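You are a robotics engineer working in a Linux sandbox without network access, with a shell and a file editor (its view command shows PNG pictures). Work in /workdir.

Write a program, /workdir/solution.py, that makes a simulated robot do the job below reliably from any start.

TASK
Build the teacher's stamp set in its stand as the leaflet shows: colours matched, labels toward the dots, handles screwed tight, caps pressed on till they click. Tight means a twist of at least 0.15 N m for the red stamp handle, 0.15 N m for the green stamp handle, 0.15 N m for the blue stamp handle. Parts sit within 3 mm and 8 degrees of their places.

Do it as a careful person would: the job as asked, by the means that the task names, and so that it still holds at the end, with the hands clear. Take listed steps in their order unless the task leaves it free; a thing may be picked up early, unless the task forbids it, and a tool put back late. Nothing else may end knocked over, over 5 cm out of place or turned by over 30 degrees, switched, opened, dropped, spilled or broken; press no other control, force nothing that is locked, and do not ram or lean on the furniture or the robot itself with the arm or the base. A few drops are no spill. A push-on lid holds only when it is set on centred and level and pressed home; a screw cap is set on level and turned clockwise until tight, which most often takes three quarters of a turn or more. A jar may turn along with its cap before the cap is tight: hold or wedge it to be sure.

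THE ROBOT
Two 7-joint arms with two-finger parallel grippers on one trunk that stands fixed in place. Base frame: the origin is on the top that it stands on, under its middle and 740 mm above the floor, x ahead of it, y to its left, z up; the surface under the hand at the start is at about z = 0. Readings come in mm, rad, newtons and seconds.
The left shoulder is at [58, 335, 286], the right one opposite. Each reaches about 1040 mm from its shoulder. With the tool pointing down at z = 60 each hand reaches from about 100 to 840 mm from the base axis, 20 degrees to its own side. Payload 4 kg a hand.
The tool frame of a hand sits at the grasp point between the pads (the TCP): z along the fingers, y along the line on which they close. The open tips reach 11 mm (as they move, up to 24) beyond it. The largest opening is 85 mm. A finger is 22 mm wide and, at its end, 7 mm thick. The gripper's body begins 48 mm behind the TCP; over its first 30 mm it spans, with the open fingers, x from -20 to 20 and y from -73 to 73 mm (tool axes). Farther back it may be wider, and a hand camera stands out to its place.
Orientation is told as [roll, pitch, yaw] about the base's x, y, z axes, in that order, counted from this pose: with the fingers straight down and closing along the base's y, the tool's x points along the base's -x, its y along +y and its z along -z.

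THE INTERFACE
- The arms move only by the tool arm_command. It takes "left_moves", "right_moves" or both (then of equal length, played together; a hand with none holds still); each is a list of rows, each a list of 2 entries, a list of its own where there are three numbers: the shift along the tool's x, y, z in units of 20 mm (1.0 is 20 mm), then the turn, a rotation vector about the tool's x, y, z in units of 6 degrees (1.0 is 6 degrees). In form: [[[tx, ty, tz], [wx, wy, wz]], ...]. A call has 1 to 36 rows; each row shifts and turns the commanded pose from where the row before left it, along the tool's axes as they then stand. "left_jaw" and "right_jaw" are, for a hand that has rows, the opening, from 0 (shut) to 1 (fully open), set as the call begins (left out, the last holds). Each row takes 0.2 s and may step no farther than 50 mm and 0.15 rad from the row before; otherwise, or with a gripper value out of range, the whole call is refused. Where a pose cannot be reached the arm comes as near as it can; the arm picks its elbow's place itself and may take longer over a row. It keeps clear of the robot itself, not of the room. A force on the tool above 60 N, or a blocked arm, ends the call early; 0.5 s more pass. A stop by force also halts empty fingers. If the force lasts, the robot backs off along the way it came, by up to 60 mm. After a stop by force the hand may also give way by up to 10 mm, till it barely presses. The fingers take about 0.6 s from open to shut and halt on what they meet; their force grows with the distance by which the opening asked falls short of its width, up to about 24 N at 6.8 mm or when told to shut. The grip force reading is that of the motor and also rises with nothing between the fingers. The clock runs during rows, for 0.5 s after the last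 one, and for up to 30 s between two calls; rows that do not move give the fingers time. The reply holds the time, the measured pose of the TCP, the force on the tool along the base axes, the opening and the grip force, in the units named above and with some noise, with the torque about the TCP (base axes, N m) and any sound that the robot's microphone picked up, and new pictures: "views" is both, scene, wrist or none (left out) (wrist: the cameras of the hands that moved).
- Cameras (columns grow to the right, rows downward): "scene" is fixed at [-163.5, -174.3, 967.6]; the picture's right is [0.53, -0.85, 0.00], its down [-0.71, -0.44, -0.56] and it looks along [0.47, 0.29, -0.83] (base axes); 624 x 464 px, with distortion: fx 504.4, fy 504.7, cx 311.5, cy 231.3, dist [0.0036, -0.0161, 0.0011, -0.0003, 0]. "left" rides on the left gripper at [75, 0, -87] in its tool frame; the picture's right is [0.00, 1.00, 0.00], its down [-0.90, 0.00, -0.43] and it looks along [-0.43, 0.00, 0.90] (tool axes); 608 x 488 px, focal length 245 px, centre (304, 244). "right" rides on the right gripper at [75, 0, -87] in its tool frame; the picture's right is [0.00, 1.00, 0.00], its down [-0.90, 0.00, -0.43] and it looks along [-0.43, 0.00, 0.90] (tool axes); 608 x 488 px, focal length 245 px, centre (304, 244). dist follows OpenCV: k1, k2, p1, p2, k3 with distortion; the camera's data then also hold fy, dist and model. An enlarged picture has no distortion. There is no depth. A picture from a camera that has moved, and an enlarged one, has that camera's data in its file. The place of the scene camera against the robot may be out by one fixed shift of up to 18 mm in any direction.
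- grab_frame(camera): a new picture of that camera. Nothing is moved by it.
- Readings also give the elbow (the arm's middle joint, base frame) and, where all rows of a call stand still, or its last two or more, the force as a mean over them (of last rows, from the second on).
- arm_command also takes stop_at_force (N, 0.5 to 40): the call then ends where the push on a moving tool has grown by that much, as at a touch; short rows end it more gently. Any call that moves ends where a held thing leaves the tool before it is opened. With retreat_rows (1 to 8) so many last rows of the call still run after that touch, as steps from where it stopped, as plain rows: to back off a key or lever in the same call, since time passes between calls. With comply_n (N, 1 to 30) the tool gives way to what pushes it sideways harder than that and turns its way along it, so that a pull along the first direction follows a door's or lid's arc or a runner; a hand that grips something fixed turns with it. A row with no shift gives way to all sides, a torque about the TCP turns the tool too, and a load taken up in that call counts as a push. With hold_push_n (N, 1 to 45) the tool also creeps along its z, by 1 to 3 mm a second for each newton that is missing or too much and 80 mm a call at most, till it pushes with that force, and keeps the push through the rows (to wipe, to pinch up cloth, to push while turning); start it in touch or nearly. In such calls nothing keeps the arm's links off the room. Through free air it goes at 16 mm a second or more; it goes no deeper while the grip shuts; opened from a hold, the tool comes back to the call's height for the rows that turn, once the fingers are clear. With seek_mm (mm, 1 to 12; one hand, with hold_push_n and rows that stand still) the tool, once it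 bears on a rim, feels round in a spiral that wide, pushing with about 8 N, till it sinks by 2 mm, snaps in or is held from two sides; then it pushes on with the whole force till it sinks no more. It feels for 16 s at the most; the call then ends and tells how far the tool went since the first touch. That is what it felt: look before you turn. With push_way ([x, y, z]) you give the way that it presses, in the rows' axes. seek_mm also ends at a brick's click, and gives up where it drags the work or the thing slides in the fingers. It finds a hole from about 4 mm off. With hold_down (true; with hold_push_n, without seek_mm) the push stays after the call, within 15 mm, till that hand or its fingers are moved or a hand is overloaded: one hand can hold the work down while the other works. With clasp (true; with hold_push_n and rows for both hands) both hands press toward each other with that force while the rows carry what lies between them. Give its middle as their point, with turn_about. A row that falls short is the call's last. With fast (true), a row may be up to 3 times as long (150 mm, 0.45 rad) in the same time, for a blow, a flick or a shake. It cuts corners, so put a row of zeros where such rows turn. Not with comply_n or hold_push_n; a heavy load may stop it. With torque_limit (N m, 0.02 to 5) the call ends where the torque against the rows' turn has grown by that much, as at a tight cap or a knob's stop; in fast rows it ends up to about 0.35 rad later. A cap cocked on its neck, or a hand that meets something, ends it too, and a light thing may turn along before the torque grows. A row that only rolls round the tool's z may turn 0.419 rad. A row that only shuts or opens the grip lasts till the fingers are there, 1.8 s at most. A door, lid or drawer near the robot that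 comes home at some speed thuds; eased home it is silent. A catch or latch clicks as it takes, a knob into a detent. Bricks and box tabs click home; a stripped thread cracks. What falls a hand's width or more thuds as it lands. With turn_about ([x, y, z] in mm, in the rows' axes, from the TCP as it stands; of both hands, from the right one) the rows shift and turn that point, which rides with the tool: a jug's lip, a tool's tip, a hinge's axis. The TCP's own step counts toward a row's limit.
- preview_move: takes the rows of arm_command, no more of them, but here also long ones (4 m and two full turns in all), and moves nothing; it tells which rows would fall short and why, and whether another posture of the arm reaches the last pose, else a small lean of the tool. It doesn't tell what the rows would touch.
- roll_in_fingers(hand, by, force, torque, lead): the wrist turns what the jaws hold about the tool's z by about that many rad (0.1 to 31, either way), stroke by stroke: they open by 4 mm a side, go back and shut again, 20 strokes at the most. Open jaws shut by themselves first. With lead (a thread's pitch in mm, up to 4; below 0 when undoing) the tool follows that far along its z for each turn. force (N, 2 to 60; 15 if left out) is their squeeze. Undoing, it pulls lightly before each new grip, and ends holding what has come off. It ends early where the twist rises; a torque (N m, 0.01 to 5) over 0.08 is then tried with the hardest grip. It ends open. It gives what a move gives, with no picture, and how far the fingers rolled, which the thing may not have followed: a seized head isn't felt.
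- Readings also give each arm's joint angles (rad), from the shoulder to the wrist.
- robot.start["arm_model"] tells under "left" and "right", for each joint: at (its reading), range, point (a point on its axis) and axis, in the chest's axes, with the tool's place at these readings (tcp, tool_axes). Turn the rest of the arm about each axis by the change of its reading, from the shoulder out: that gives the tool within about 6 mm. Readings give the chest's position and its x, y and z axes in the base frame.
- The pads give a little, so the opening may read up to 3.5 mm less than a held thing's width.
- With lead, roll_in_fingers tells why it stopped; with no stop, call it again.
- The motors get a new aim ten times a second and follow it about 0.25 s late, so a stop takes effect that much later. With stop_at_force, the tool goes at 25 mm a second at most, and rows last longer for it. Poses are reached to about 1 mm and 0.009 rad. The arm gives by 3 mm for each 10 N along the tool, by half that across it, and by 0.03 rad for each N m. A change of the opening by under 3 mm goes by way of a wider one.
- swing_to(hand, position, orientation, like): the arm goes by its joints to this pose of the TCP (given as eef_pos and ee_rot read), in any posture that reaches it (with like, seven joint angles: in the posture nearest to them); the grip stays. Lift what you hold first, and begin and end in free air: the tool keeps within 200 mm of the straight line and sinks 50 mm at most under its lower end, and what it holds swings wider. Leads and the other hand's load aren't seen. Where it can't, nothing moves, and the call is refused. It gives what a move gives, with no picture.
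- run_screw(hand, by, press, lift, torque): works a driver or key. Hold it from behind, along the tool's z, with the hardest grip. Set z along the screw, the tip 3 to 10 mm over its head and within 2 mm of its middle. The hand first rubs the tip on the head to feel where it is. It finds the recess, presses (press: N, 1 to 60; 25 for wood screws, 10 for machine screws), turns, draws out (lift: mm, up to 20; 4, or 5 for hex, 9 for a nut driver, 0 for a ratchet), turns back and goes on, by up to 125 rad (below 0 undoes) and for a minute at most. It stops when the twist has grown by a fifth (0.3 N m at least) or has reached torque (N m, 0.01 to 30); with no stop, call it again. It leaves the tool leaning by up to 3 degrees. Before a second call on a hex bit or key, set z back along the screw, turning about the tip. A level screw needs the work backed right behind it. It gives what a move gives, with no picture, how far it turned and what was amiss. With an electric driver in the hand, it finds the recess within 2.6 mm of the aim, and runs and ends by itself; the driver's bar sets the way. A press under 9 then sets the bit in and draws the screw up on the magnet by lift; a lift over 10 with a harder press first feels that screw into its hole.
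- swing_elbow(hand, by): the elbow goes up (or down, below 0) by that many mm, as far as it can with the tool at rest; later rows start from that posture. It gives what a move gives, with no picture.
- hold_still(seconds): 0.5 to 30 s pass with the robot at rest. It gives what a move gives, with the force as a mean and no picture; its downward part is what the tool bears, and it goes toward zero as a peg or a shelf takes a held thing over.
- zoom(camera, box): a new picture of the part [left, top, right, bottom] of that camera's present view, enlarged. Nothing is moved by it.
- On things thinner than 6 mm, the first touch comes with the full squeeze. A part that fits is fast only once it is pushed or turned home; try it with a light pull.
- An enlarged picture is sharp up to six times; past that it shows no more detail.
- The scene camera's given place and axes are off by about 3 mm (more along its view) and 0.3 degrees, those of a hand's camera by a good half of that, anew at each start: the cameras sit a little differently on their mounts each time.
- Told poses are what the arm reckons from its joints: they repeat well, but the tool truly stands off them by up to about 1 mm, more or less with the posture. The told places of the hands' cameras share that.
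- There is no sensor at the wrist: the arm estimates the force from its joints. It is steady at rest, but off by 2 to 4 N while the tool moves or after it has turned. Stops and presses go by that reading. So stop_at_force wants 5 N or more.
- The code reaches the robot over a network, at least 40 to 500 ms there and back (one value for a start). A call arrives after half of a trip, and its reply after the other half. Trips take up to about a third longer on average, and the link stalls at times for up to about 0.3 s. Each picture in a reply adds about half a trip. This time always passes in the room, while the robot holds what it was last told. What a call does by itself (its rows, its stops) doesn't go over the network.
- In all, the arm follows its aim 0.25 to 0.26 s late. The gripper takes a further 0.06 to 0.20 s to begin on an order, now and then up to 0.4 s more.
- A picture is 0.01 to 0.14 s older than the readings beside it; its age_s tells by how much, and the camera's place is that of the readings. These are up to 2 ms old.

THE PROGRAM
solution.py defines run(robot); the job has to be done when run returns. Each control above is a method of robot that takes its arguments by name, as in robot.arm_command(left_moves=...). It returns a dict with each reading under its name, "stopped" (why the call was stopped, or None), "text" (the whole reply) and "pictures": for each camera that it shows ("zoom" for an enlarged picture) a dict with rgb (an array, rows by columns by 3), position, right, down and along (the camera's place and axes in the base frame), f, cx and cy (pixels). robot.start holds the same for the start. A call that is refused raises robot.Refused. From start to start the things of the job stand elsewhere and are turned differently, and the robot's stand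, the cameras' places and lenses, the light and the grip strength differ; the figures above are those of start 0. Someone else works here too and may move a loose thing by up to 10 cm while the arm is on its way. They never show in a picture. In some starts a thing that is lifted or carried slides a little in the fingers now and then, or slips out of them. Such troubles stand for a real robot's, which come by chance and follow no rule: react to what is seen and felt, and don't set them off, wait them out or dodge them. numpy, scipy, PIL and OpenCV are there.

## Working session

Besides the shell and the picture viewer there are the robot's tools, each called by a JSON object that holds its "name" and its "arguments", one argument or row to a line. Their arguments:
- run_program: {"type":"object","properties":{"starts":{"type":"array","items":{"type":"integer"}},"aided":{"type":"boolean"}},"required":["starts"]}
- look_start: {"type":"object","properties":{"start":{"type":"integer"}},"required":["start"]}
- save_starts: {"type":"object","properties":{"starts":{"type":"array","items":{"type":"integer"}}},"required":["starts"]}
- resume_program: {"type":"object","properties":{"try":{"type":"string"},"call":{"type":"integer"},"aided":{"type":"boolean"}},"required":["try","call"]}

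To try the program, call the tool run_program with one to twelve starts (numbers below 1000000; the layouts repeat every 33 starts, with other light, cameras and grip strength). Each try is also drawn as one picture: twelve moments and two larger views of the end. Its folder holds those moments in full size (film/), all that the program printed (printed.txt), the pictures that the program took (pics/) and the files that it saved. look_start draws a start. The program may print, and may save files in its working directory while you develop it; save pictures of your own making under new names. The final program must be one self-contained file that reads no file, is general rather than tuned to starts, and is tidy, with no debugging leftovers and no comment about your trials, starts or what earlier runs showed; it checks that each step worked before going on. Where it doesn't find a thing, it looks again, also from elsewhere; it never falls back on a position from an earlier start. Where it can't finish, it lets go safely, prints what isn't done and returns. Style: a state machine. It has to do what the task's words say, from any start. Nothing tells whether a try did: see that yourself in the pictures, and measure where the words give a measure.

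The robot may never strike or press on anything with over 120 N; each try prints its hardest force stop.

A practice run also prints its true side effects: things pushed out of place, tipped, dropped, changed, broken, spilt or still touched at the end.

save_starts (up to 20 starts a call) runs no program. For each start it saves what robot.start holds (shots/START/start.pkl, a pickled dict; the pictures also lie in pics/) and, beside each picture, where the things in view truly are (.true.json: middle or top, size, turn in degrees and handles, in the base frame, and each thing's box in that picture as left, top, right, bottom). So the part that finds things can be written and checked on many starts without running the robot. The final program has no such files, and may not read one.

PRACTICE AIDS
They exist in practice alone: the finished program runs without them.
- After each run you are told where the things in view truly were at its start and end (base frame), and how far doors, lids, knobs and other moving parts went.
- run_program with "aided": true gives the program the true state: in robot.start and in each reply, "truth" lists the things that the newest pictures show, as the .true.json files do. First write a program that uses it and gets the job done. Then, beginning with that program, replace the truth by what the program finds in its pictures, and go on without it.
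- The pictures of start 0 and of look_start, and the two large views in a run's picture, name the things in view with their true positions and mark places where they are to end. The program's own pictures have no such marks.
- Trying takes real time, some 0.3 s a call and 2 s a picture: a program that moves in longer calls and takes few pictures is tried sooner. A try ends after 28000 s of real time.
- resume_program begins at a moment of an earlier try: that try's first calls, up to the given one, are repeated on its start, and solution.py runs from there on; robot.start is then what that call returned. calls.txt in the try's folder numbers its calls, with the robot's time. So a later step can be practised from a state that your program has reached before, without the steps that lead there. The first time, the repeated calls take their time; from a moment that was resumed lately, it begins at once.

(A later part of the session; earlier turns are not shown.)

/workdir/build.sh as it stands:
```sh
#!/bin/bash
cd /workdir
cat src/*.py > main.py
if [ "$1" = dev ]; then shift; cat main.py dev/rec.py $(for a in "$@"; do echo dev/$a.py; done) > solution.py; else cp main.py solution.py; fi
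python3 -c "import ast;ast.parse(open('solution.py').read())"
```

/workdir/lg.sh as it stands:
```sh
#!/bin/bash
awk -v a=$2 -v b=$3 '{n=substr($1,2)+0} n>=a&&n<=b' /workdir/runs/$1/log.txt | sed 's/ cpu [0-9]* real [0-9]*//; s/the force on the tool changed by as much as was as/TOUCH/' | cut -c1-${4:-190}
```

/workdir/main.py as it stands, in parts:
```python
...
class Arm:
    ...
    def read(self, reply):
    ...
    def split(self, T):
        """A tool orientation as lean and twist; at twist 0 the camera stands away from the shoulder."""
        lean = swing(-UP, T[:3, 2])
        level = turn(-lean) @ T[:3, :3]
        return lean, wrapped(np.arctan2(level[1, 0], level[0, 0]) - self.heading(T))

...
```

```bash
cd /workdir; ./lg.sh 015_start109 153 262 210 | grep -v 'best_hint\|raise_elbow\|settled' | head -80
```

```text
[153 251s]    trace green die (456.8,116.5,22.3 y18.8 t0.0) moved [ 0.1 -0.3 -0.1] 0.6d q 0.80 ERR [-0.2  0.5 -0.2] true y19.0 t0
[153 251s] NEXT_PART green die left
[153 251s] FIND red die left
[160 262s]    identify red die (750.3,-97.2,0.3 y132.7 t1.1) q 0.95 ERR [ 0.5  1.1 -0.2] true y-47.0 t0 marks 1.00 0.00
[160 262s] PICK red die left
[160 262s]    grasp 6.6 left az 0 pitch 30 w 30 slack 14.0
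[163 273s]    retrace (750.6,-97.3,0.5 y132.9 t0.0) moved [0.3 0.1 0.1] 0.2d q 1.00 ERR [ 0.6  0.7 -0. ] true y-47.0 t0
[165 278s]    move l stop=7.0 at [743.3 -88.9  30.5] off [-0.2  0.8 -0.9] w 44.3 F [1.4, -0.4, 1.6]  
[166 280s]    move l open=0.0 at [743.6 -88.9  31.3] w 29.9 F [2.5, -1.5, 2.7]  
[168 282s] CHECK_GRIP red die left
[169 282s]    trace_held (735.4,-80.4,91.0 y132.9 t0.7) moved [ 0.5 -0.7 -0.9] 0.8d q 1.00 ERR [0.3 0.8 1.5] true y-47.0 t0
[169 282s] SET_DOWN red die left
[169 282s]    spots 60 (472.0,-108.0,0.0 y90.0 t0.0) (496.0,-132.0,0.0 y-150.0 t0.0)
[172 290s]    trace_held (471.5,-108.1,93.8 y90.1 t0.1) moved [-0.  0. -0.] 0.1d q 1.00 ERR [ 0.5 -0.2  1.3] true y-90.0 t1
[174 295s]    move l stop=7.0 at [471.9 -97.4  35.4] off [ 0.6  0.4 -0.6] w 29.9 F [2.5, -0.5, 1.4] foot [ 472.7 -107.6    5.4]  
[175 297s]    move l X stop=7.0 at [470.9 -98.5  31.9] off [ 0.1 -0.4 11.9] w 29.9 F [-1.4, -0.3, 0.6] foot [ 471.7 -108.7    1.9] TOUCH 
[178 300s] FIND red die left
[185 309s]    identify red die (471.4,-106.7,1.0 y-90.4 t7.4) q 0.83 ERR [-0.6 -0.1  0.4] true y-90.0 t0 marks 0.71 0.00
[185 309s] PICK red die left
[185 309s]    grasp 0.1 left az 270 pitch 0 w 44 slack 14.0
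[188 320s]    retrace (470.8,-107.9,-0.3 y-90.0 t0.0) moved [0. 0. 0.] 0.0d q 0.00 ERR [14.8 62.1 -0.8] true y-89.0 t0
[188 320s] FIND red die left
[195 331s]    identify red die (450.1,-197.6,-0.0 y90.5 t0.3) q 0.86 ERR [ 0.2  0.4 -0.5] true y-90.0 t0 marks 0.00 0.00
[195 331s] PICK red die left
[195 331s]    grasp 0.4 right az 180 pitch 0 w 30 slack 14.0
[200 349s]    retrace (451.0,-198.8,-0.3 y90.2 t0.0) moved [-1.3  0.9  0.3] 0.4d q 1.00 ERR [ 1.  -0.8 -0.8] true y-90.0 t0
[202 353s]    move r stop=7.0 at [ 451.1 -198.5   32.8] off [ 0.1  0.3 -0.8] w 44.3 F [-0.9, 0.9, -1.3]  
[203 355s]    move r open=0.0 at [ 451.2 -198.5   33.2] w 29.9 F [-0.9, 0.4, -1.3]  
[205 357s] CHECK_GRIP red die right
[206 357s]    trace_held (450.8,-198.2,72.9 y90.4 t1.3) moved [ 0.5 -0.7 -1.2] 1.4d q 0.94 ERR [ 0.8 -0.7  0.4] true y-89.0 t0
[206 357s] CARRY red die right
[209 360s]    fit_stand (433.9,52.5,-0.3 y17.9 t0.0) q 1.00 ERR [ 0.9 -0.5 -0.3] true y18.0 t0
[210 360s]    trace_held (344.0,77.6,97.9 y18.5 t0.4) moved [-0.   0.  -0.1] 0.5d q 0.94 ERR [ 0.8 -0.5  1.4] true y-161.0 t1
[210 360s] SET_IN red die right
[212 365s]    move r stop=7.0 at [377.1  87.9  69.9] off [-0.9 -0.5  1.9] w 29.9 F [-0.8, 0.8, 4.7] togoal [-0.9  0.4] h 37.9  
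[213 367s]    move r X stop=7.0 at [377.6  89.4  66. ] off [-0.4  1.  16.1] w 29.9 F [-1.8, 0.9, -0.8] togoal [-0. -1.] h 34.0 TOUCH 
[215 368s] CARRY red die right
[218 370s]    fit_stand (434.1,52.3,-0.5 y18.0 t0.0) q 1.00 ERR [ 1.1 -0.7 -0.5] true y18.0 t0
[219 370s]    trace_held (332.2,71.1,128.2 y18.0 t0.3) moved [ 0.5 -0.   5.3] 0.2d q 0.93 ERR [ 1.1 -0.8  0.7] true y-162.0 t2
[219 370s] SET_IN red die right
[221 374s]    move r X stop=7.0 at [379.6  87.4 154.7] off [ 1.6 -0.6 81.5] w 0.0 F [0.5, -1.2, -1.5] togoal [1.4 1. ] h 117.5 the held thing left the tool; the commanded pose i 
[223 375s] FIND red die right
[230 383s]    identify red die (380.0,78.4,44.1 y76.7 t95.3) q 0.86 ERR [ 1.  -0.9  0.2] true y60.0 t95 marks 0.67 -0.39
[230 383s] PICK red die right
[230 383s]    grasp 10.8 right az 90 pitch -105 w 44 slack 14.0
[233 395s]    retrace (380.2,77.9,44.4 y75.4 t94.7) moved [ 0.4  0.3 -0.5] 1.2d q 0.97 ERR [ 1.3 -1.3  0.7] true y60.0 t95
[235 400s]    move r stop=7.0 at [381.9  82.3  64.2] off [-0.5 -0.5  0.2] w 58.3 F [1.0, 1.6, 2.2]  
[236 402s]    move r open=0.0 at [382.1  82.3  64.2] w 43.9 F [1.4, 1.4, 1.7]  
[238 403s] CHECK_GRIP red die right
[239 403s]    trace_held (391.1,83.9,101.1 y77.3 t97.4) moved [-1.  -0.8  1.1] 2.3d q 0.96 ERR [ 1.1 -1.6  0.5] true y60.0 t96
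[239 403s] SET_DOWN red die right
[239 403s]    spots 60 (552.7,-185.0,15.0 y60.0 t90.0) (600.7,-209.0,15.0 y60.0 t90.0)
[242 410s]    trace_held (551.9,-186.8,92.3 y59.6 t90.0) moved [-0.2  0.   0.2] 0.1d q 0.90 ERR [ 0.2 -1.5  0.3] true y60.0 t88
[244 415s]    move r stop=7.0 at [ 555.4 -187.5   41. ] off [-0.2  0.1 -0.3] w 43.9 F [1.3, 1.6, -1.6] foot [ 552.5 -184.9   20.7]  
[245 417s]    move r X stop=7.0 at [ 555.3 -187.7   36. ] off [-0.5 -0.1 10.7] w 43.9 F [-0.4, -0.7, 1.5] foot [ 552.4 -185.1   15.7] TOUCH 
[248 421s] AUDIT red die right
[248 421s] FIND red die right
[255 428s]    identify red die (549.8,-185.4,15.7 y61.1 t78.3) q 0.73 ERR [-1.5 -0.2  4.8] true y60.0 t90 marks 0.45 -0.69
[255 428s] PICK red die right
[255 428s]    grasp 6.3 right az 90 pitch -45 w 44 slack 7.0
[258 436s]    retrace (551.3,-186.4,15.3 y60.4 t84.6) moved [-0.2 -0.   3. ] 6.2d q 0.94 ERR [-0.3 -1.   2.2] true y60.0 t90
[260 440s]    move r stop=7.0 at [ 531.7 -174.5   33.1] off [ 0.4 -0.3 -0.4] w 51.1 F [-1.1, 2.7, -0.1]  
[261 442s]    move r open=0.0 at [ 531.6 -174.9   33.2] w 44.3 F [-1.2, 2.5, 0.2]  
```

```bash
cd /workdir; ./lg.sh 015_start106 266 350 170 | grep 'best_hint\|identify\|SURVEY' | head -20; ./lg.sh 015_start106 597 712 190 | grep 'identify\|grasp\|trace_held\|spots\|retrace\|open=0' | head -40; grep -m1 -o "red stamp mount[^;]*" runs/015_start106/*.txt | head -2
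```

```text
[266 547s]    best_hint [210. 492.   1.] [1070.  791.  670.  504.] None v0
[275 568s]    identify red handle (222.6,477.3,1.5 y63.1 t0.4) q 0.93 ERR [-0.3  0.2  1.5] true y-152.0 t0 
[275 568s]    identify red cap (250.7,419.5,6.7 y178.0 t27.7) q 0.98 ERR [-0.   0.4  1. ] true y32.0 t28 marks 1.00 0.00
[276 568s]    best_hint [-120.  591.    3.] [583.] None v0
[284 584s]    best_hint [300. 841.  12.] [233.] None v0
[292 597s]    best_hint [-120.  591.    3.] [583.] None v1
[300 611s] SURVEY red mount left
[341 703s]    best_hint [541. -12.  12.] [477. 686. 818. 979.] None v0
[348 722s]    identify red mount (560.8,-15.0,1.3 y2.7 t6.6) q 0.84 ERR [-0.2  0.   0.7] true y3.0 t0 marks 0.00 -1.00
[604 1505s]    identify red cap (250.9,419.1,6.4 y173.2 t27.3) q 0.94 ERR [0.2 0.1 0.7] true y32.0 t28 marks 1.00 0.00
[604 1505s]    grasp 7.4 right az 142 pitch 30 w 26 slack 14.0
[612 1530s]    retrace (250.9,418.3,7.4 y171.8 t27.5) moved [-0.2 -0.1 -1.1] 1.9d q 0.97 ERR [ 0.2 -0.5  1.7] true y32.0 t28
[615 1538s]    move r open=0.0 at [246.1 409.5  35.2] w 25.5 F [-0.3, 0.0, 0.7]  
[618 1540s]    trace_held (245.9,401.7,135.0 y173.6 t25.4) moved [ 0.7 -1.  -0.3] 2.8d q 0.98 ERR [-0.6 -1.5  1.4] true y32.0 t27
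[618 1540s]    spots 60 (160.0,84.0,0.0 y180.0 t0.0) (160.0,60.0,0.0 y180.0 t0.0)
[621 1560s]    trace_held (159.9,83.3,133.0 y179.9 t2.4) moved [-0.4  0.   0.2] 2.5d q 1.00 ERR [-0.3 -1.6  1. ] true y36.0 t3
[633 1577s]    identify red cap (49.3,-58.5,13.7 y46.1 t178.2) q 0.46 ERR [0.3 1.7 1.7] true y-136.0 t180 marks 0.00 -0.49
[641 1598s]    identify red cap (49.8,-60.0,13.3 y-68.9 t178.8) q 0.94 ERR [ 0.8 -0.1  1.3] true y-136.0 t180 marks 0.00 -0.16
[641 1598s]    grasp 10.9 left az 398 pitch 135 w 26 slack 14.0
[646 1616s]    retrace (49.7,-60.0,13.2 y95.0 t179.1) moved [-0.1 -0.   0.2] 2.3d q 1.00 ERR [0.7 0.  1.2] true y-136.0 t180
[649 1624s]    move l open=0.0 at [ 59.9 -65.1  28.4] w 25.2 F [0.8, -0.2, 0.2]  
[652 1626s]    trace_held (75.1,-74.9,96.7 y-166.2 t178.8) moved [-0.2 -0.5  2.1] 1.1d q 0.91 ERR [-2.   1.1  0.7] true y-137.0 t180
[652 1626s]    spots 60 (224.3,707.0,13.0 y150.0 t90.0) (224.3,731.0,13.0 y150.0 t90.0)
[656 1648s]    trace_held (225.4,707.0,91.9 y150.2 t90.1) moved [ 0.2 -0.   0.1] 0.3d q 0.95 ERR [ 1.3 -0.2 -0.1] true y-83.0 t92
[669 1671s]    identify red cap (223.2,708.4,13.7 y8.1 t90.4) q 0.95 ERR [ 0.2 -0.8  0.7] true y-82.0 t90 marks 0.00 0.00
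[669 1671s]    grasp 6.0 left az 179 pitch 45 w 26 slack 14.0
[673 1681s]    retrace (223.4,708.2,13.7 y8.6 t90.4) moved [ 0.1  0.2 -0.1] 0.4d q 1.00 ERR [ 0.3 -1.   0.6] true y-82.0 t90
[676 1688s]    move l open=0.0 at [244.  710.4  27.6] w 25.5 F [1.0, -0.6, 0.9]  
[679 1691s]    trace_held (255.0,711.6,91.6 y8.2 t86.7) moved [ 0.2 -0.5 -0.9] 3.6d q 0.96 ERR [-1.  -0.6 -0.1] true y-83.0 t90
[679 1691s]    spots 60 (520.0,612.0,0.0 y-30.0 t0.0) (184.0,-204.0,0.0 y-90.0 t0.0)
[684 1714s]    trace_held (520.8,611.7,84.5 y-29.8 t1.2) moved [0.  0.  0.2] 1.3d q 0.98 ERR [ 0.7 -0.3  0.5] true y-111.0 t3
[697 1736s]    identify red cap (520.0,611.8,1.4 y-2.5 t0.8) q 0.98 ERR [ 0.1 -0.2  1.4] true y-111.0 t0 marks 1.00 0.00
[697 1736s]    grasp 1.0 left az -162 pitch 0 w 26 slack 14.0
[700 1744s]    retrace (520.4,612.2,1.0 y-2.3 t0.0) moved [ 0.4 -0.3  0.4] 0.2d q 0.93 ERR [0.4 0.2 1. ] true y-111.0 t0
[703 1752s]    move l open=0.0 at [520.5 611.8  28.4] w 26.0 F [1.9, -0.7, 1.0]  
[706 1754s]    trace_held (520.5,612.1,71.3 y-2.3 t0.1) moved [ 0.3 -0.6  0.6] 0.1d q 1.00 ERR [0.5 0.1 0.3] true y-111.0 t0
[710 1760s]    trace_held (286.0,168.6,175.2 y-58.3 t0.2) moved [ 0.2  0.  -0.2] 0.1d q 1.00 ERR [ 0.  -0.4  1.2] true y-167.0 t0
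```

```bash
cd /workdir; cp -r src src_v5; cat src/30_view.py src/40_stereo.py src/45_edges.py src/50_stand.py; ./build.sh; awk 'length>120' main.py | wc -l; awk 'length>125' main.py | wc -l; python3 -m pyflakes main.py 2>&1 | head
```

```text
# ---------------------------------------------------------------------------------------------------- pictures

TABLE_TINT = np.array([0.95, 1.0, 0.87])
HUES = {"red": (-14, 11), "green": (100, 155), "blue": (208, 246), "purple": (254, 300), "wood": (13, 31)}


def camera_pose(picture):
    axes = np.stack([picture["right"], picture["down"], picture["along"]], axis=1)
    return pose(picture["position"], Rotation.from_matrix(axes).as_matrix())


def table_colour(rgb):
    """The colour of the table top: the greenest broad surface in the part of a picture above the fingers."""
    small = cv2.resize(rgb[:int(0.57 * len(rgb))].astype(np.float32), None, fx=0.25, fy=0.25,
                       interpolation=cv2.INTER_AREA).reshape(-1, 3) + 2.0
    small = small[small.mean(axis=1) > 0.5 * np.median(small.mean(axis=1))]
    greenness = np.log(small) @ [-0.6, 1.0, -0.4]
    low, high = np.percentile(greenness, [80, 92])
    return np.median(small[(greenness >= low) & (greenness <= high)], axis=0)


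class Camera:
    """What is known about a hand's camera: its place on the tool, the error of that place, its white balance."""

    def __init__(self, picture, tool):
        self.mount = inverse(tool) @ camera_pose(picture)
        self.fix = np.eye(4)
        self.f, self.size = picture["f"], np.array(picture["rgb"].shape[1::-1])
        self.tables = [table_colour(picture["rgb"])]

    def balance(self):
        return (TABLE_TINT / np.median(self.tables, axis=0)).astype(np.float32)


class View:
    """One picture of a hand's camera, whole or enlarged."""

    def __init__(self, picture, camera, opening):
        self.camera, self.opening = camera, opening
        self.rgb, self.told = picture["rgb"], camera_pose(picture)
        self.f, self.centre = picture["f"], np.array([picture["cx"], picture["cy"]]) - 0.5
        self.size = np.array(self.rgb.shape[1::-1])

    @property
    def pose(self):
        return self.told @ self.camera.fix

    @property
    def tool(self):
        return self.told @ inverse(self.camera.mount)

    def pixels(self, local):
        return self.centre + self.f * local[..., :2] / np.maximum(local[..., 2:], 1.0)

    def project(self, points):
        return self.pixels(apply(inverse(self.pose), points))

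    def rays(self, pixels):
        flat = (np.asarray(pixels, float) - self.centre) / self.f
        return np.concatenate([flat, np.ones_like(flat[..., :1])], axis=-1) @ self.pose[:3, :3].T

    def on_level(self, pixels, height):
        """Where the pixels' rays meet a level plane."""
        rays, eye = self.rays(pixels), self.pose[:3, 3]
        return eye + rays * ((height - eye[2]) / np.minimum(rays[..., 2], -0.05))[..., None]

    def level_homography(self, height):
        """Takes (x, y, 1) on a level plane to pixels."""
        T = inverse(self.pose)
        lens = np.array([[self.f, 0, self.centre[0]], [0, self.f, self.centre[1]], [0, 0, 1]])
        return lens @ np.column_stack([T[:3, 0], T[:3, 1], height * T[:3, 2] + T[:3, 3]])

    def lookup(self, image, pixels, outside):
        column, row = np.moveaxis(np.round(pixels).astype(int), -1, 0)
        inside = (column >= 0) & (column < self.size[0]) & (row >= 0) & (row < self.size[1])
        return np.where(inside, image[row * inside, column * inside], outside)

    def drawn(self, solids, grow=0):
        """A mask of convex solids, each given by points in the base frame."""
        mask = np.zeros(self.rgb.shape[:2], np.uint8)
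        for points in solids:
            outline = cv2.convexHull(np.clip(self.project(points), -9000, 9000).astype(np.int32))
            cv2.fillConvexPoly(mask, outline, 1)
            if grow:
                cv2.polylines(mask, [outline], True, 1, 2 * int(grow) + 1)
        return mask > 0

    @cached_property
    def fingers(self):
        boxes = [corners(np.subtract(low, 1.5), np.add(high, 1.5)) for low, high in finger_boxes(self.opening)]
        return self.drawn([apply(self.tool, box) for box in boxes], 2)

    @cached_property
    def colours(self):
        """The picture with the table as a known tint at brightness 1."""
        return (cv2.GaussianBlur(self.rgb.astype(np.float32), (0, 0), 0.7) + 2.0) * self.camera.balance()

    @cached_property
    def masks(self):
        hue, strength, value = np.moveaxis(cv2.cvtColor(self.colours, cv2.COLOR_RGB2HSV), -1, 0)
        hue = (hue + 30) % 360 - 30
        lit = value * strength > 0.07
        masks = {}
        for name, (low, high) in HUES.items():
            masks["faint " + name] = (hue > low) & (hue < high) & (strength > 0.2) & lit
            masks[name] = masks["faint " + name] & (strength > 0.3)
        smooth = np.log(cv2.GaussianBlur(self.colours, (0, 0), 1.5) / TABLE_TINT.astype(np.float32))
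        masks["table"] = ((np.abs(smooth[..., 0] - smooth[..., 1]) < 0.035) & (np.abs(smooth[..., 2] - smooth[..., 1]) < 0.055)
                          & (value > 0.3))
        masks["dark"] = (value < 0.2) | ((value < 0.65) & (smooth[..., 2] - smooth[..., 1] > 0.09)) | masks["purple"]
        masks["faint dark"] = masks["dark"]
        return masks


# ------------------------------------------------------------------------------------------------ heights by stereo

def fine_detail(view):
    """The picture's fine structure, free of exposure."""
    level = np.log(cv2.GaussianBlur(view.rgb.astype(np.float32), (0, 0), 0.8) + 12.0)
    return level - cv2.GaussianBlur(level, (0, 0), 3.0)


def edge_points(views, top):
    """Sweeps level planes through pictures taken side by side. Gives the first picture's edges as pixels and points."""
    first, others = views[0], views[1:]
    eye = first.pose[2, 3]
    base = max(np.linalg.norm(view.pose[:3, 3] - first.pose[:3, 3]) for view in others)
    nearness = np.arange(1.0 / (eye + 25.0) - 12.0 / (first.f * base), 1.0 / (eye - top), 0.8 / (first.f * base))
    details = [fine_detail(view) for view in views]
    slope = np.hypot(cv2.Sobel(details[0], cv2.CV_32F, 1, 0), cv2.Sobel(details[0], cv2.CV_32F, 0, 1)).max(axis=2)
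    rows, columns = np.nonzero((slope > max(0.16, 3.0 * np.median(slope))) & ~first.fingers)
    size = tuple(first.size)
    costs = np.zeros((len(nearness), len(rows)), np.float32)
    for view, detail in zip(others, details[1:]):
        detail = np.where(view.fingers[..., None], np.float32(0.0), detail)
        for k, height in enumerate(eye - 1.0 / nearness):
            warp = view.level_homography(height) @ np.linalg.inv(first.level_homography(height))
            moved = cv2.warpPerspective(detail, warp, size, flags=cv2.INTER_LINEAR | cv2.WARP_INVERSE_MAP)
            miss = cv2.transform(cv2.absdiff(moved, details[0]), np.ones((1, 3)))
            costs[k] += cv2.blur(miss, (7, 7))[rows, columns]
    index = np.arange(len(rows))
    best = np.clip(costs.argmin(axis=0), 1, len(nearness) - 2)
    before, least, after = (costs[best + k, index] for k in (-1, 0, 1))
    for k in range(-4, 5):
        costs[np.clip(best + k, 0, len(nearness) - 1), index] = np.inf
    energy = len(others) * cv2.blur(np.abs(details[0]).sum(axis=2), (7, 7))[rows, columns]
    sure = (least < 0.7 * costs.min(axis=0)) & (least < 0.6 * energy) & (least <= np.minimum(before, after))
    between_planes = best + 0.5 * (before - after) / np.maximum(np.maximum(before, after) - least, 1e-6)
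    pixels = np.column_stack([columns, rows])[sure]
    heights = eye - 1.0 / np.interp(between_planes[sure], np.arange(len(nearness)), nearness)
    points = first.on_level(pixels, heights)
    reach = 12.0 * eye / first.f
    company = cKDTree(points).query_ball_point(points, reach / 2, return_length=True)
    return pixels[company >= 8], points[company >= 8]


# ------------------------------------------------------------------------------------------ fitting shapes to edges

def solve(residuals, spread, scale, rounds=8, start=None):
    """Robust least squares. Each unknown is expected within its spread of 0, each residual within the scale.

    Neighbouring residuals share their errors, so all together weigh no more than a few dozen.
    """
    spread = np.asarray(spread, float)
    x = np.zeros(len(spread)) if start is None else start / spread
    for _ in range(rounds):
        miss = residuals(x * spread) / scale
        slopes = np.column_stack([(residuals((x + 1e-3 * unit_step) * spread) / scale - miss) / 1e-3
                                  for unit_step in np.eye(len(x))])
        weighted = slopes.T / (1.0 + (miss / 2.0) ** 2) * min(1.0, 60.0 / max(len(miss), 1))
        step = np.linalg.solve(weighted @ slopes + np.eye(len(x)), weighted @ miss + x)
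        x = x - step
        if np.abs(slopes @ step).max(initial=0.0) < 0.05:
            break
    return x * spread


def nudged(T, x, middle=np.zeros(3), axes=np.eye(3)):
    """A pose shifted along some axes, and turned about them at a point of its own frame."""
    rotation = turn(axes @ x[3:6]) @ T[:3, :3]
    return pose(apply(T, middle) + axes @ x[:3] - rotation @ middle, rotation)


def normals(steps):
    """Unit vectors at right angles to steps in a picture."""
    return steps @ [[0.0, -1.0], [1.0, 0.0]] / np.maximum(np.linalg.norm(steps, axis=1, keepdims=True), 1e-9)


def summit(curves, near):
    """Where each curve peaks next to an index, between its samples, and how high; the height is 0 where it doesn't."""
    index = np.arange(len(curves))
    peak = near - 1 + curves[index[:, None], near[:, None] + [-1, 0, 1]].argmax(axis=1)
    before, top, after = (curves[index, peak + k] for k in (-1, 0, 1))
    exact = peak + 0.5 * (after - before) / np.maximum(2 * top - before - after, 1e-6)
    return exact, np.where((top >= before) & (top >= after), top, 0.0)


class Crossings:
    """Short lines of pixels across a shape's edges, and where on them the edges were found."""

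    def __init__(self, view, T, spots, outs, width, hidden):
        self.view = view
        per_mm = view.f / max(apply(inverse(view.pose) @ T, spots)[:, 2].mean(), 50.0)
        half = int(width * per_mm) + 3
        self.offsets = np.arange(-half, half + 1)
        self.nearness = np.exp(-0.5 * (self.offsets / (1.2 * width * per_mm)) ** 2)
        lines = view.project(apply(T, spots))[:, None] + self.offsets[:, None] * outs[:, None]
        self.free = ~view.lookup(hidden, lines, True).any(axis=1)
        self.due = ~view.lookup(view.fingers, lines, False).any(axis=1)
        self.colours = cv2.remap(view.colours, lines.astype(np.float32), None, cv2.INTER_CUBIC)
        self.spots, self.lines, self.outs, self.per_mm = spots, lines, outs, per_mm
        self.found = self.pixels = None

    def contrast(self):
        light = ndimage.uniform_filter1d(self.colours.mean(axis=2), 5, axis=1)
        return np.linalg.norm(np.gradient(self.colours, axis=1), axis=2) / np.sqrt(np.abs(light) + 0.1)

    def settle(self, strength, score, least):
        """Takes the peak of a strength nearest to the best score on each line as the edge."""
        score = (score * self.nearness)[:, 3:-3]
        exact, top = summit(strength, 3 + score.argmax(axis=1))
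        self.found = self.free & (top > 0.0) & (score.max(axis=1) > least)
        self.pixels = self.lines[:, 0] + exact[:, None] * self.outs
        return self

    def misses(self, T):
        """By how many mm the edges lie outside the shape at a pose."""
        offsets = self.pixels - self.view.project(apply(T, self.spots))
        return (offsets * self.outs).sum(axis=1)[self.found] / self.per_mm


def fit_edges(seek, T, middle, spread, widths, axes=np.eye(3), camera=None):
    """Fits a pose, and a camera's error if one is given, to edges sought ever more narrowly.

    All edges may seem a little swollen or shrunk. Gives the pose and the share of the edges in view that it meets.
    """
    x, spread = np.zeros(7), list(spread) + [0.1]
    if camera:
        spread += [2.0] * 3 + [0.004] * 3
        x = np.concatenate([x, camera.fix[:3, 3], turn_vector(camera.fix[:3, :3])])

    def residuals(x):
        if camera:
            camera.fix = nudged(np.eye(4), x[7:])
        now = nudged(T, x, middle, axes)
        return np.concatenate([each.misses(now) for each in crossings]) - x[6]

    for width in widths:
        crossings = seek(nudged(T, x, middle, axes), width)
        x = solve(residuals, spread, 0.2 * width, start=x)
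        misses = residuals(x)
    met = (np.abs(misses) < 0.6 * widths[-1]) & np.concatenate([each.due[each.found] for each in crossings])
    sought = sum(max((each.free & each.due).sum(), min(0.3 * len(each.free), 60)) for each in crossings)
    return nudged(T, x, middle, axes), met.sum() / sought


# --------------------------------------------------------------------------------------------- finding the stand

STAND_HALF, STAND_TOP, POCKET_FLOOR = np.array([80.0, 85.0]), 30.0, 22.0
POCKETS = {"red": ((-42.0, 52.0), (22.5, 15.5)), "green": ((42.0, 52.0), (22.5, 15.5)),
           "blue": ((-42.0, -32.0), (22.5, 15.5)), "purple": ((42.0, -40.0), (24.5, 24.5))}
DOTS = {"red": (-42.0, 18.0), "green": (42.0, 18.0), "blue": (-42.0, -66.0)}
DOT_RADIUS = 8.0
DOT_TO_WOOD = {"red": (-0.6, 0.7, 0.3), "green": (0.85, -0.5, -0.2), "blue": (0.65, 0.0, -0.75)}
WOOD_TO_TABLE = (-1.5, 0.7, 0.83)  # blind to shadows on the table


def stand_edges():
    """Spots on the stand's edges, as rows: x, y, the way out (2), the change of colour on that way (3), is it outer."""
    rows = []

    def rectangle(middle, half, change, outer):
        for axis, side in itertools.product((0, 1), (-1.0, 1.0)):
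            out = side * np.eye(2)[axis]
            for along in np.linspace(-1, 1, int(half[1 - axis] / 2)) * (half[1 - axis] - 4.0):
                rows.append([*(middle + out * half[axis] + along * np.eye(2)[1 - axis]), *out, *change, outer])

    rectangle(np.zeros(2), STAND_HALF, WOOD_TO_TABLE, 1)
    for middle, half in POCKETS.values():
        rectangle(np.array(middle), half, (0.75, 0.55, 0.35), 0)
    for colour, middle in DOTS.items():
        for angle in np.linspace(0, 2 * np.pi, 20, endpoint=False):
            out = np.array([np.cos(angle), np.sin(angle)])
            rows.append([*(middle + DOT_RADIUS * out), *out, *DOT_TO_WOOD[colour], 0])
    return np.array(rows)


STAND_EDGES = stand_edges()


def cross_stand(view, stand, width, hidden):
    """Seeks the edges of the stand's top in a picture, but not those above outer sides that face the camera."""
    eye = apply(inverse(stand), view.pose[:3, 3])
    edges = STAND_EDGES[STAND_EDGES[:, 7] * ((eye[:2] - STAND_EDGES[:, :2]) * STAND_EDGES[:, 2:4]).sum(axis=1) <= 0.0]
    spots = np.column_stack([edges[:, :2], np.full(len(edges), STAND_TOP)])
    sideways = np.column_stack([edges[:, 3], -edges[:, 2], np.zeros(len(edges))])
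    along = view.project(apply(stand, spots + sideways)) - view.project(apply(stand, spots))
    crossings = Crossings(view, stand, spots, normals(along), width, hidden)
    shades = (crossings.colours * edges[:, None, 4:7]).sum(axis=2)
    rise = np.gradient(shades, axis=1) / np.maximum(crossings.colours.mean(axis=(1, 2)), 0.02)[:, None]
    return crossings.settle(rise, rise, 0.04)


def fit_stand(views, stand, covers, widths, give=0.01, camera=None):
    """Fits the stand, whose height may give; covers tells which solids hide it in a picture."""
    hidden = [view.fingers | view.drawn(covers(view, stand), 2) for view in views]
    return fit_edges(lambda T, width: [cross_stand(view, T, width, mask) for view, mask in zip(views, hidden)],
                     stand, np.zeros(3), [30.0, 30.0, give, 1e-5, 1e-5, 0.3], widths, camera=camera)


def guess_stands(views, middle, reach):
    """Matches the stand's wood and dots against the pictures as seen from above. Gives its four likeliest turns."""
    cell, half = 3.0, 48
    steps = np.arange(-int(reach / cell) - half, int(reach / cell) + half + 1) * cell
    ground = np.stack(np.broadcast_arrays(middle[0] + steps, middle[1] + steps[:, None], STAND_TOP), axis=-1)
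    layers, seen = np.zeros(ground.shape[:2] + (4,), np.float32), np.full(ground.shape[:2], 1e-3)
    for view in views:
        pixels = view.project(ground)
        free = ~view.lookup(view.fingers, pixels, True)
        dots = np.stack([view.lookup(view.masks[colour], pixels, False) for colour in DOTS], axis=-1)
        wood = np.where(dots.any(axis=-1), 0.0, 2.0 * view.lookup(view.masks["wood"], pixels, False) - 1.0)
        layers += free[..., None] * np.dstack([wood, dots])
        seen += free
    layers /= seen[..., None].astype(np.float32)
    offsets = np.stack(np.meshgrid(*[np.arange(-half, half + 1) * cell] * 2), axis=-1)
    matches = []
    for yaw in np.arange(72) * np.pi / 36:
        local = offsets @ yawed(yaw)[:2, :2]
        beyond = (np.abs(local) - STAND_HALF).max(axis=-1)
        pattern = [np.where(beyond < 0, 1.0, np.where(beyond < 20, -1.0, 0.0))]
        for dot in DOTS.values():
            apart = np.linalg.norm(local - dot, axis=-1)
            pattern.append(np.where(apart < DOT_RADIUS, 20.0, np.where(apart < 14.0, -5.0, 0.0)))
        match = cv2.matchTemplate(layers, np.dstack(pattern).astype(np.float32), cv2.TM_CCORR)
        _, score, _, (column, row) = cv2.minMaxLoc(match)
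        matches.append((score, pose([*ground[row + half, column + half, :2], 0.0], yawed(yaw))))
    best = int(np.argmax([score for score, _ in matches]))
    return [matches[(best + quarter * 18) % 72][1] for quarter in range(4)]
29
9
python3.13: No module named pyflakes
```

```bash
cd /workdir; awk 'length>120 {print FILENAME":"FNR": "$0}' src/*.py; python3 - <<'EOF'
import ast,re,collections
s=open('main.py').read(); t=ast.parse(s)
names=collections.Counter(re.findall(r'[A-Za-z_]\w*',s))
for n in ast.walk(t):
    if isinstance(n,(ast.FunctionDef,ast.ClassDef)) and names[n.name]<2: print('unused def',n.name)
    if isinstance(n,ast.Name) and isinstance(n.ctx,ast.Store) and names[n.id]<2: print('unused name',n.id)
    if isinstance(n,ast.Attribute) and isinstance(n.ctx,ast.Store) and names[n.attr]<2: print('unused attr',n.attr)
    if isinstance(n,ast.alias) and names[(n.asname or n.name).split('.')[-1]]<2: print('unused import',n.name)
for f in ast.walk(t):
    if isinstance(f,ast.FunctionDef):
        st={n.id for n in ast.walk(f) if isinstance(n,ast.Name) and isinstance(n.ctx,ast.Store)}|{a.arg for a in f.args.args}
        ld={n.id for n in ast.walk(f) if isinstance(n,ast.Name) and isinstance(n.ctx,ast.Load)}
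        u=st-ld-{'_','self'}
        if u: print(f.name,u)
EOF
```

```text
src/20_arm.py:126:         like = [self.turn_sign * self.heading(self.pose), 0.3, 0.0, 1.5, 0.0, 1.4, self.roll_sign * self.split(self.pose)[1]]
src/20_arm.py:129:             self.read(self.robot.swing_to(hand=self.side, position=self.pose[:3, 3].tolist(), orientation=angles.tolist(),
src/30_view.py:110:         masks["table"] = ((np.abs(smooth[..., 0] - smooth[..., 1]) < 0.035) & (np.abs(smooth[..., 2] - smooth[..., 1]) < 0.055)
src/55_parts.py:61: CAP = Kind("cap", [rings((0, 13), (12, 13))], [rings((0, 12.8), (11.4, 12.8), (12, 12.2))], True, 280, 7, 4, 99, 100, 105, 16)
src/55_parts.py:87:         faces = [([np.maximum(solid, [-np.inf, -np.inf, sunk]) for solid in solids if solid[:, 2].max() > sunk], colour, 1)]
src/55_parts.py:148:         found.append([Outline(view, patch, cut) for patch in patches(view.masks[colour] & ~cut, 25 * per_mm ** 2, 3 * per_mm)])
src/55_parts.py:195:     return crossings.settle(change, change * (0.1 + np.roll(painted, 3, axis=1)) * (1.3 - np.roll(painted, -3, axis=1)), 0.02)
src/55_parts.py:219:     """A pose or the overturned one: the one that the part's mark bears out, else the one nearer to an expected way up."""
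src/55_parts.py:288:     """Fits a part between the fingers, where it can slide, swing and cock. Gives the pose and the share of its edges met."""
src/60_world.py:8: MAP = np.stack(np.broadcast_arrays(np.arange(-200.0, 1150.0, MAP_CELL)[:, None], np.arange(-900.0, 950.0, MAP_CELL), 0.0),
src/60_world.py:53:         self.frame = pose(middle - middle[2] * (UP + self.slope * back), np.column_stack([np.cross(back, UP), back, UP]))
src/60_world.py:72:         """The stops and the direction of a finger tip that pushes the end near a point inward by its edge, then back."""
src/60_world.py:167:         spots += [(*POCKETS[colour][0], part.kind.seat + part.kind.middle[2]) for part in self.placed if part.colour == colour]
src/60_world.py:173:         """Yields the loose parts of a colour that one mask of some close pictures shows, and notes them at their hints."""
src/60_world.py:207:         self.edges = self.edges[np.linalg.norm(self.edges - point, axis=1) > np.linalg.norm(np.ptp(part.kind.points, axis=0)) / 2]
src/60_world.py:235:             found.append(balls(apply(self.stand, lattice((*-STAND_HALF, STAND_TOP), (*STAND_HALF, STAND_TOP), 8.0)), 0.0))
src/70_plan.py:145:         for arm, distance, lean, twist in itertools.product(arms, (230.0, 310.0, 410.0), leans, np.linspace(-2.1, 2.1, 9)):
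src/70_plan.py:203:             cost = max(0.0, 70.0 - radius) / 30.0 + np.linalg.norm(spot - place) / 300.0 + max(0.0, 200.0 - spot[0]) / 80.0
src/70_plan.py:261:                            Grasp(arm, kind.held_at(azimuth, pitch, shy, aside), kind.width(azimuth), slack, azimuth, pitch))
src/70_plan.py:292:         """Costs and grasps of the part at a pose, the best first: those that set it in at once come before the others."""
src/70_plan.py:311:             faults = [np.cos(MOST_LEAN + 0.08) + T[2, 2], abs(T[2, 1]) - 0.35, min(arm.strain(T) + arm.strain(high), 5.1) - 5.0,
src/70_plan.py:315:             return (0.6 * max(0.0, 6.0 - self.free(P, grasp, self.things)) + 2.0 * max(0.0, margin - self.free(P, grasp, body))
src/80_job.py:122:         results = [fit_stand(views, guess, self.covers, (9.0, 6.0, 4.0)) for guess in guess_stands(views, middle, reach)]
src/80_job.py:169:             arm.move([shifted(arm.aim, aside - 2.0 * UP), shifted(arm.aim, aside - depth * UP)], step=3.0, stop_at_force=TOUCH)
src/80_job.py:251:                 stand, share = fit_stand(views, world.stand, self.covers, (9.0, 6.0, 4.0, 3.0, 2.0, 1.5), camera=arm.camera)
src/80_job.py:278:         poses = self.visit(hint.point, 0.25 if part.kind is HANDLE else 0.1, 1.5 * (hint.visits - 1), handiness, triangle)
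src/80_job.py:300:         """Puts the label on the -y side of the mount's frame, as in the stand's; an unread one is moved elsewhere first."""
src/80_job.py:399:         boxes, hovers = hand_boxes(arm.opening, self.load()), [(-35.0, 75.0), (-50.0, 110.0), (0.0, 95.0), (25.0, 150.0)]
src/80_job.py:416:         """Lowers the part into its place. On a rim it feels round; a cap would drag the stamp, so it is tried beside."""
unused def yaw_of
unused def __str__
unused name POCKET_FLOOR
```

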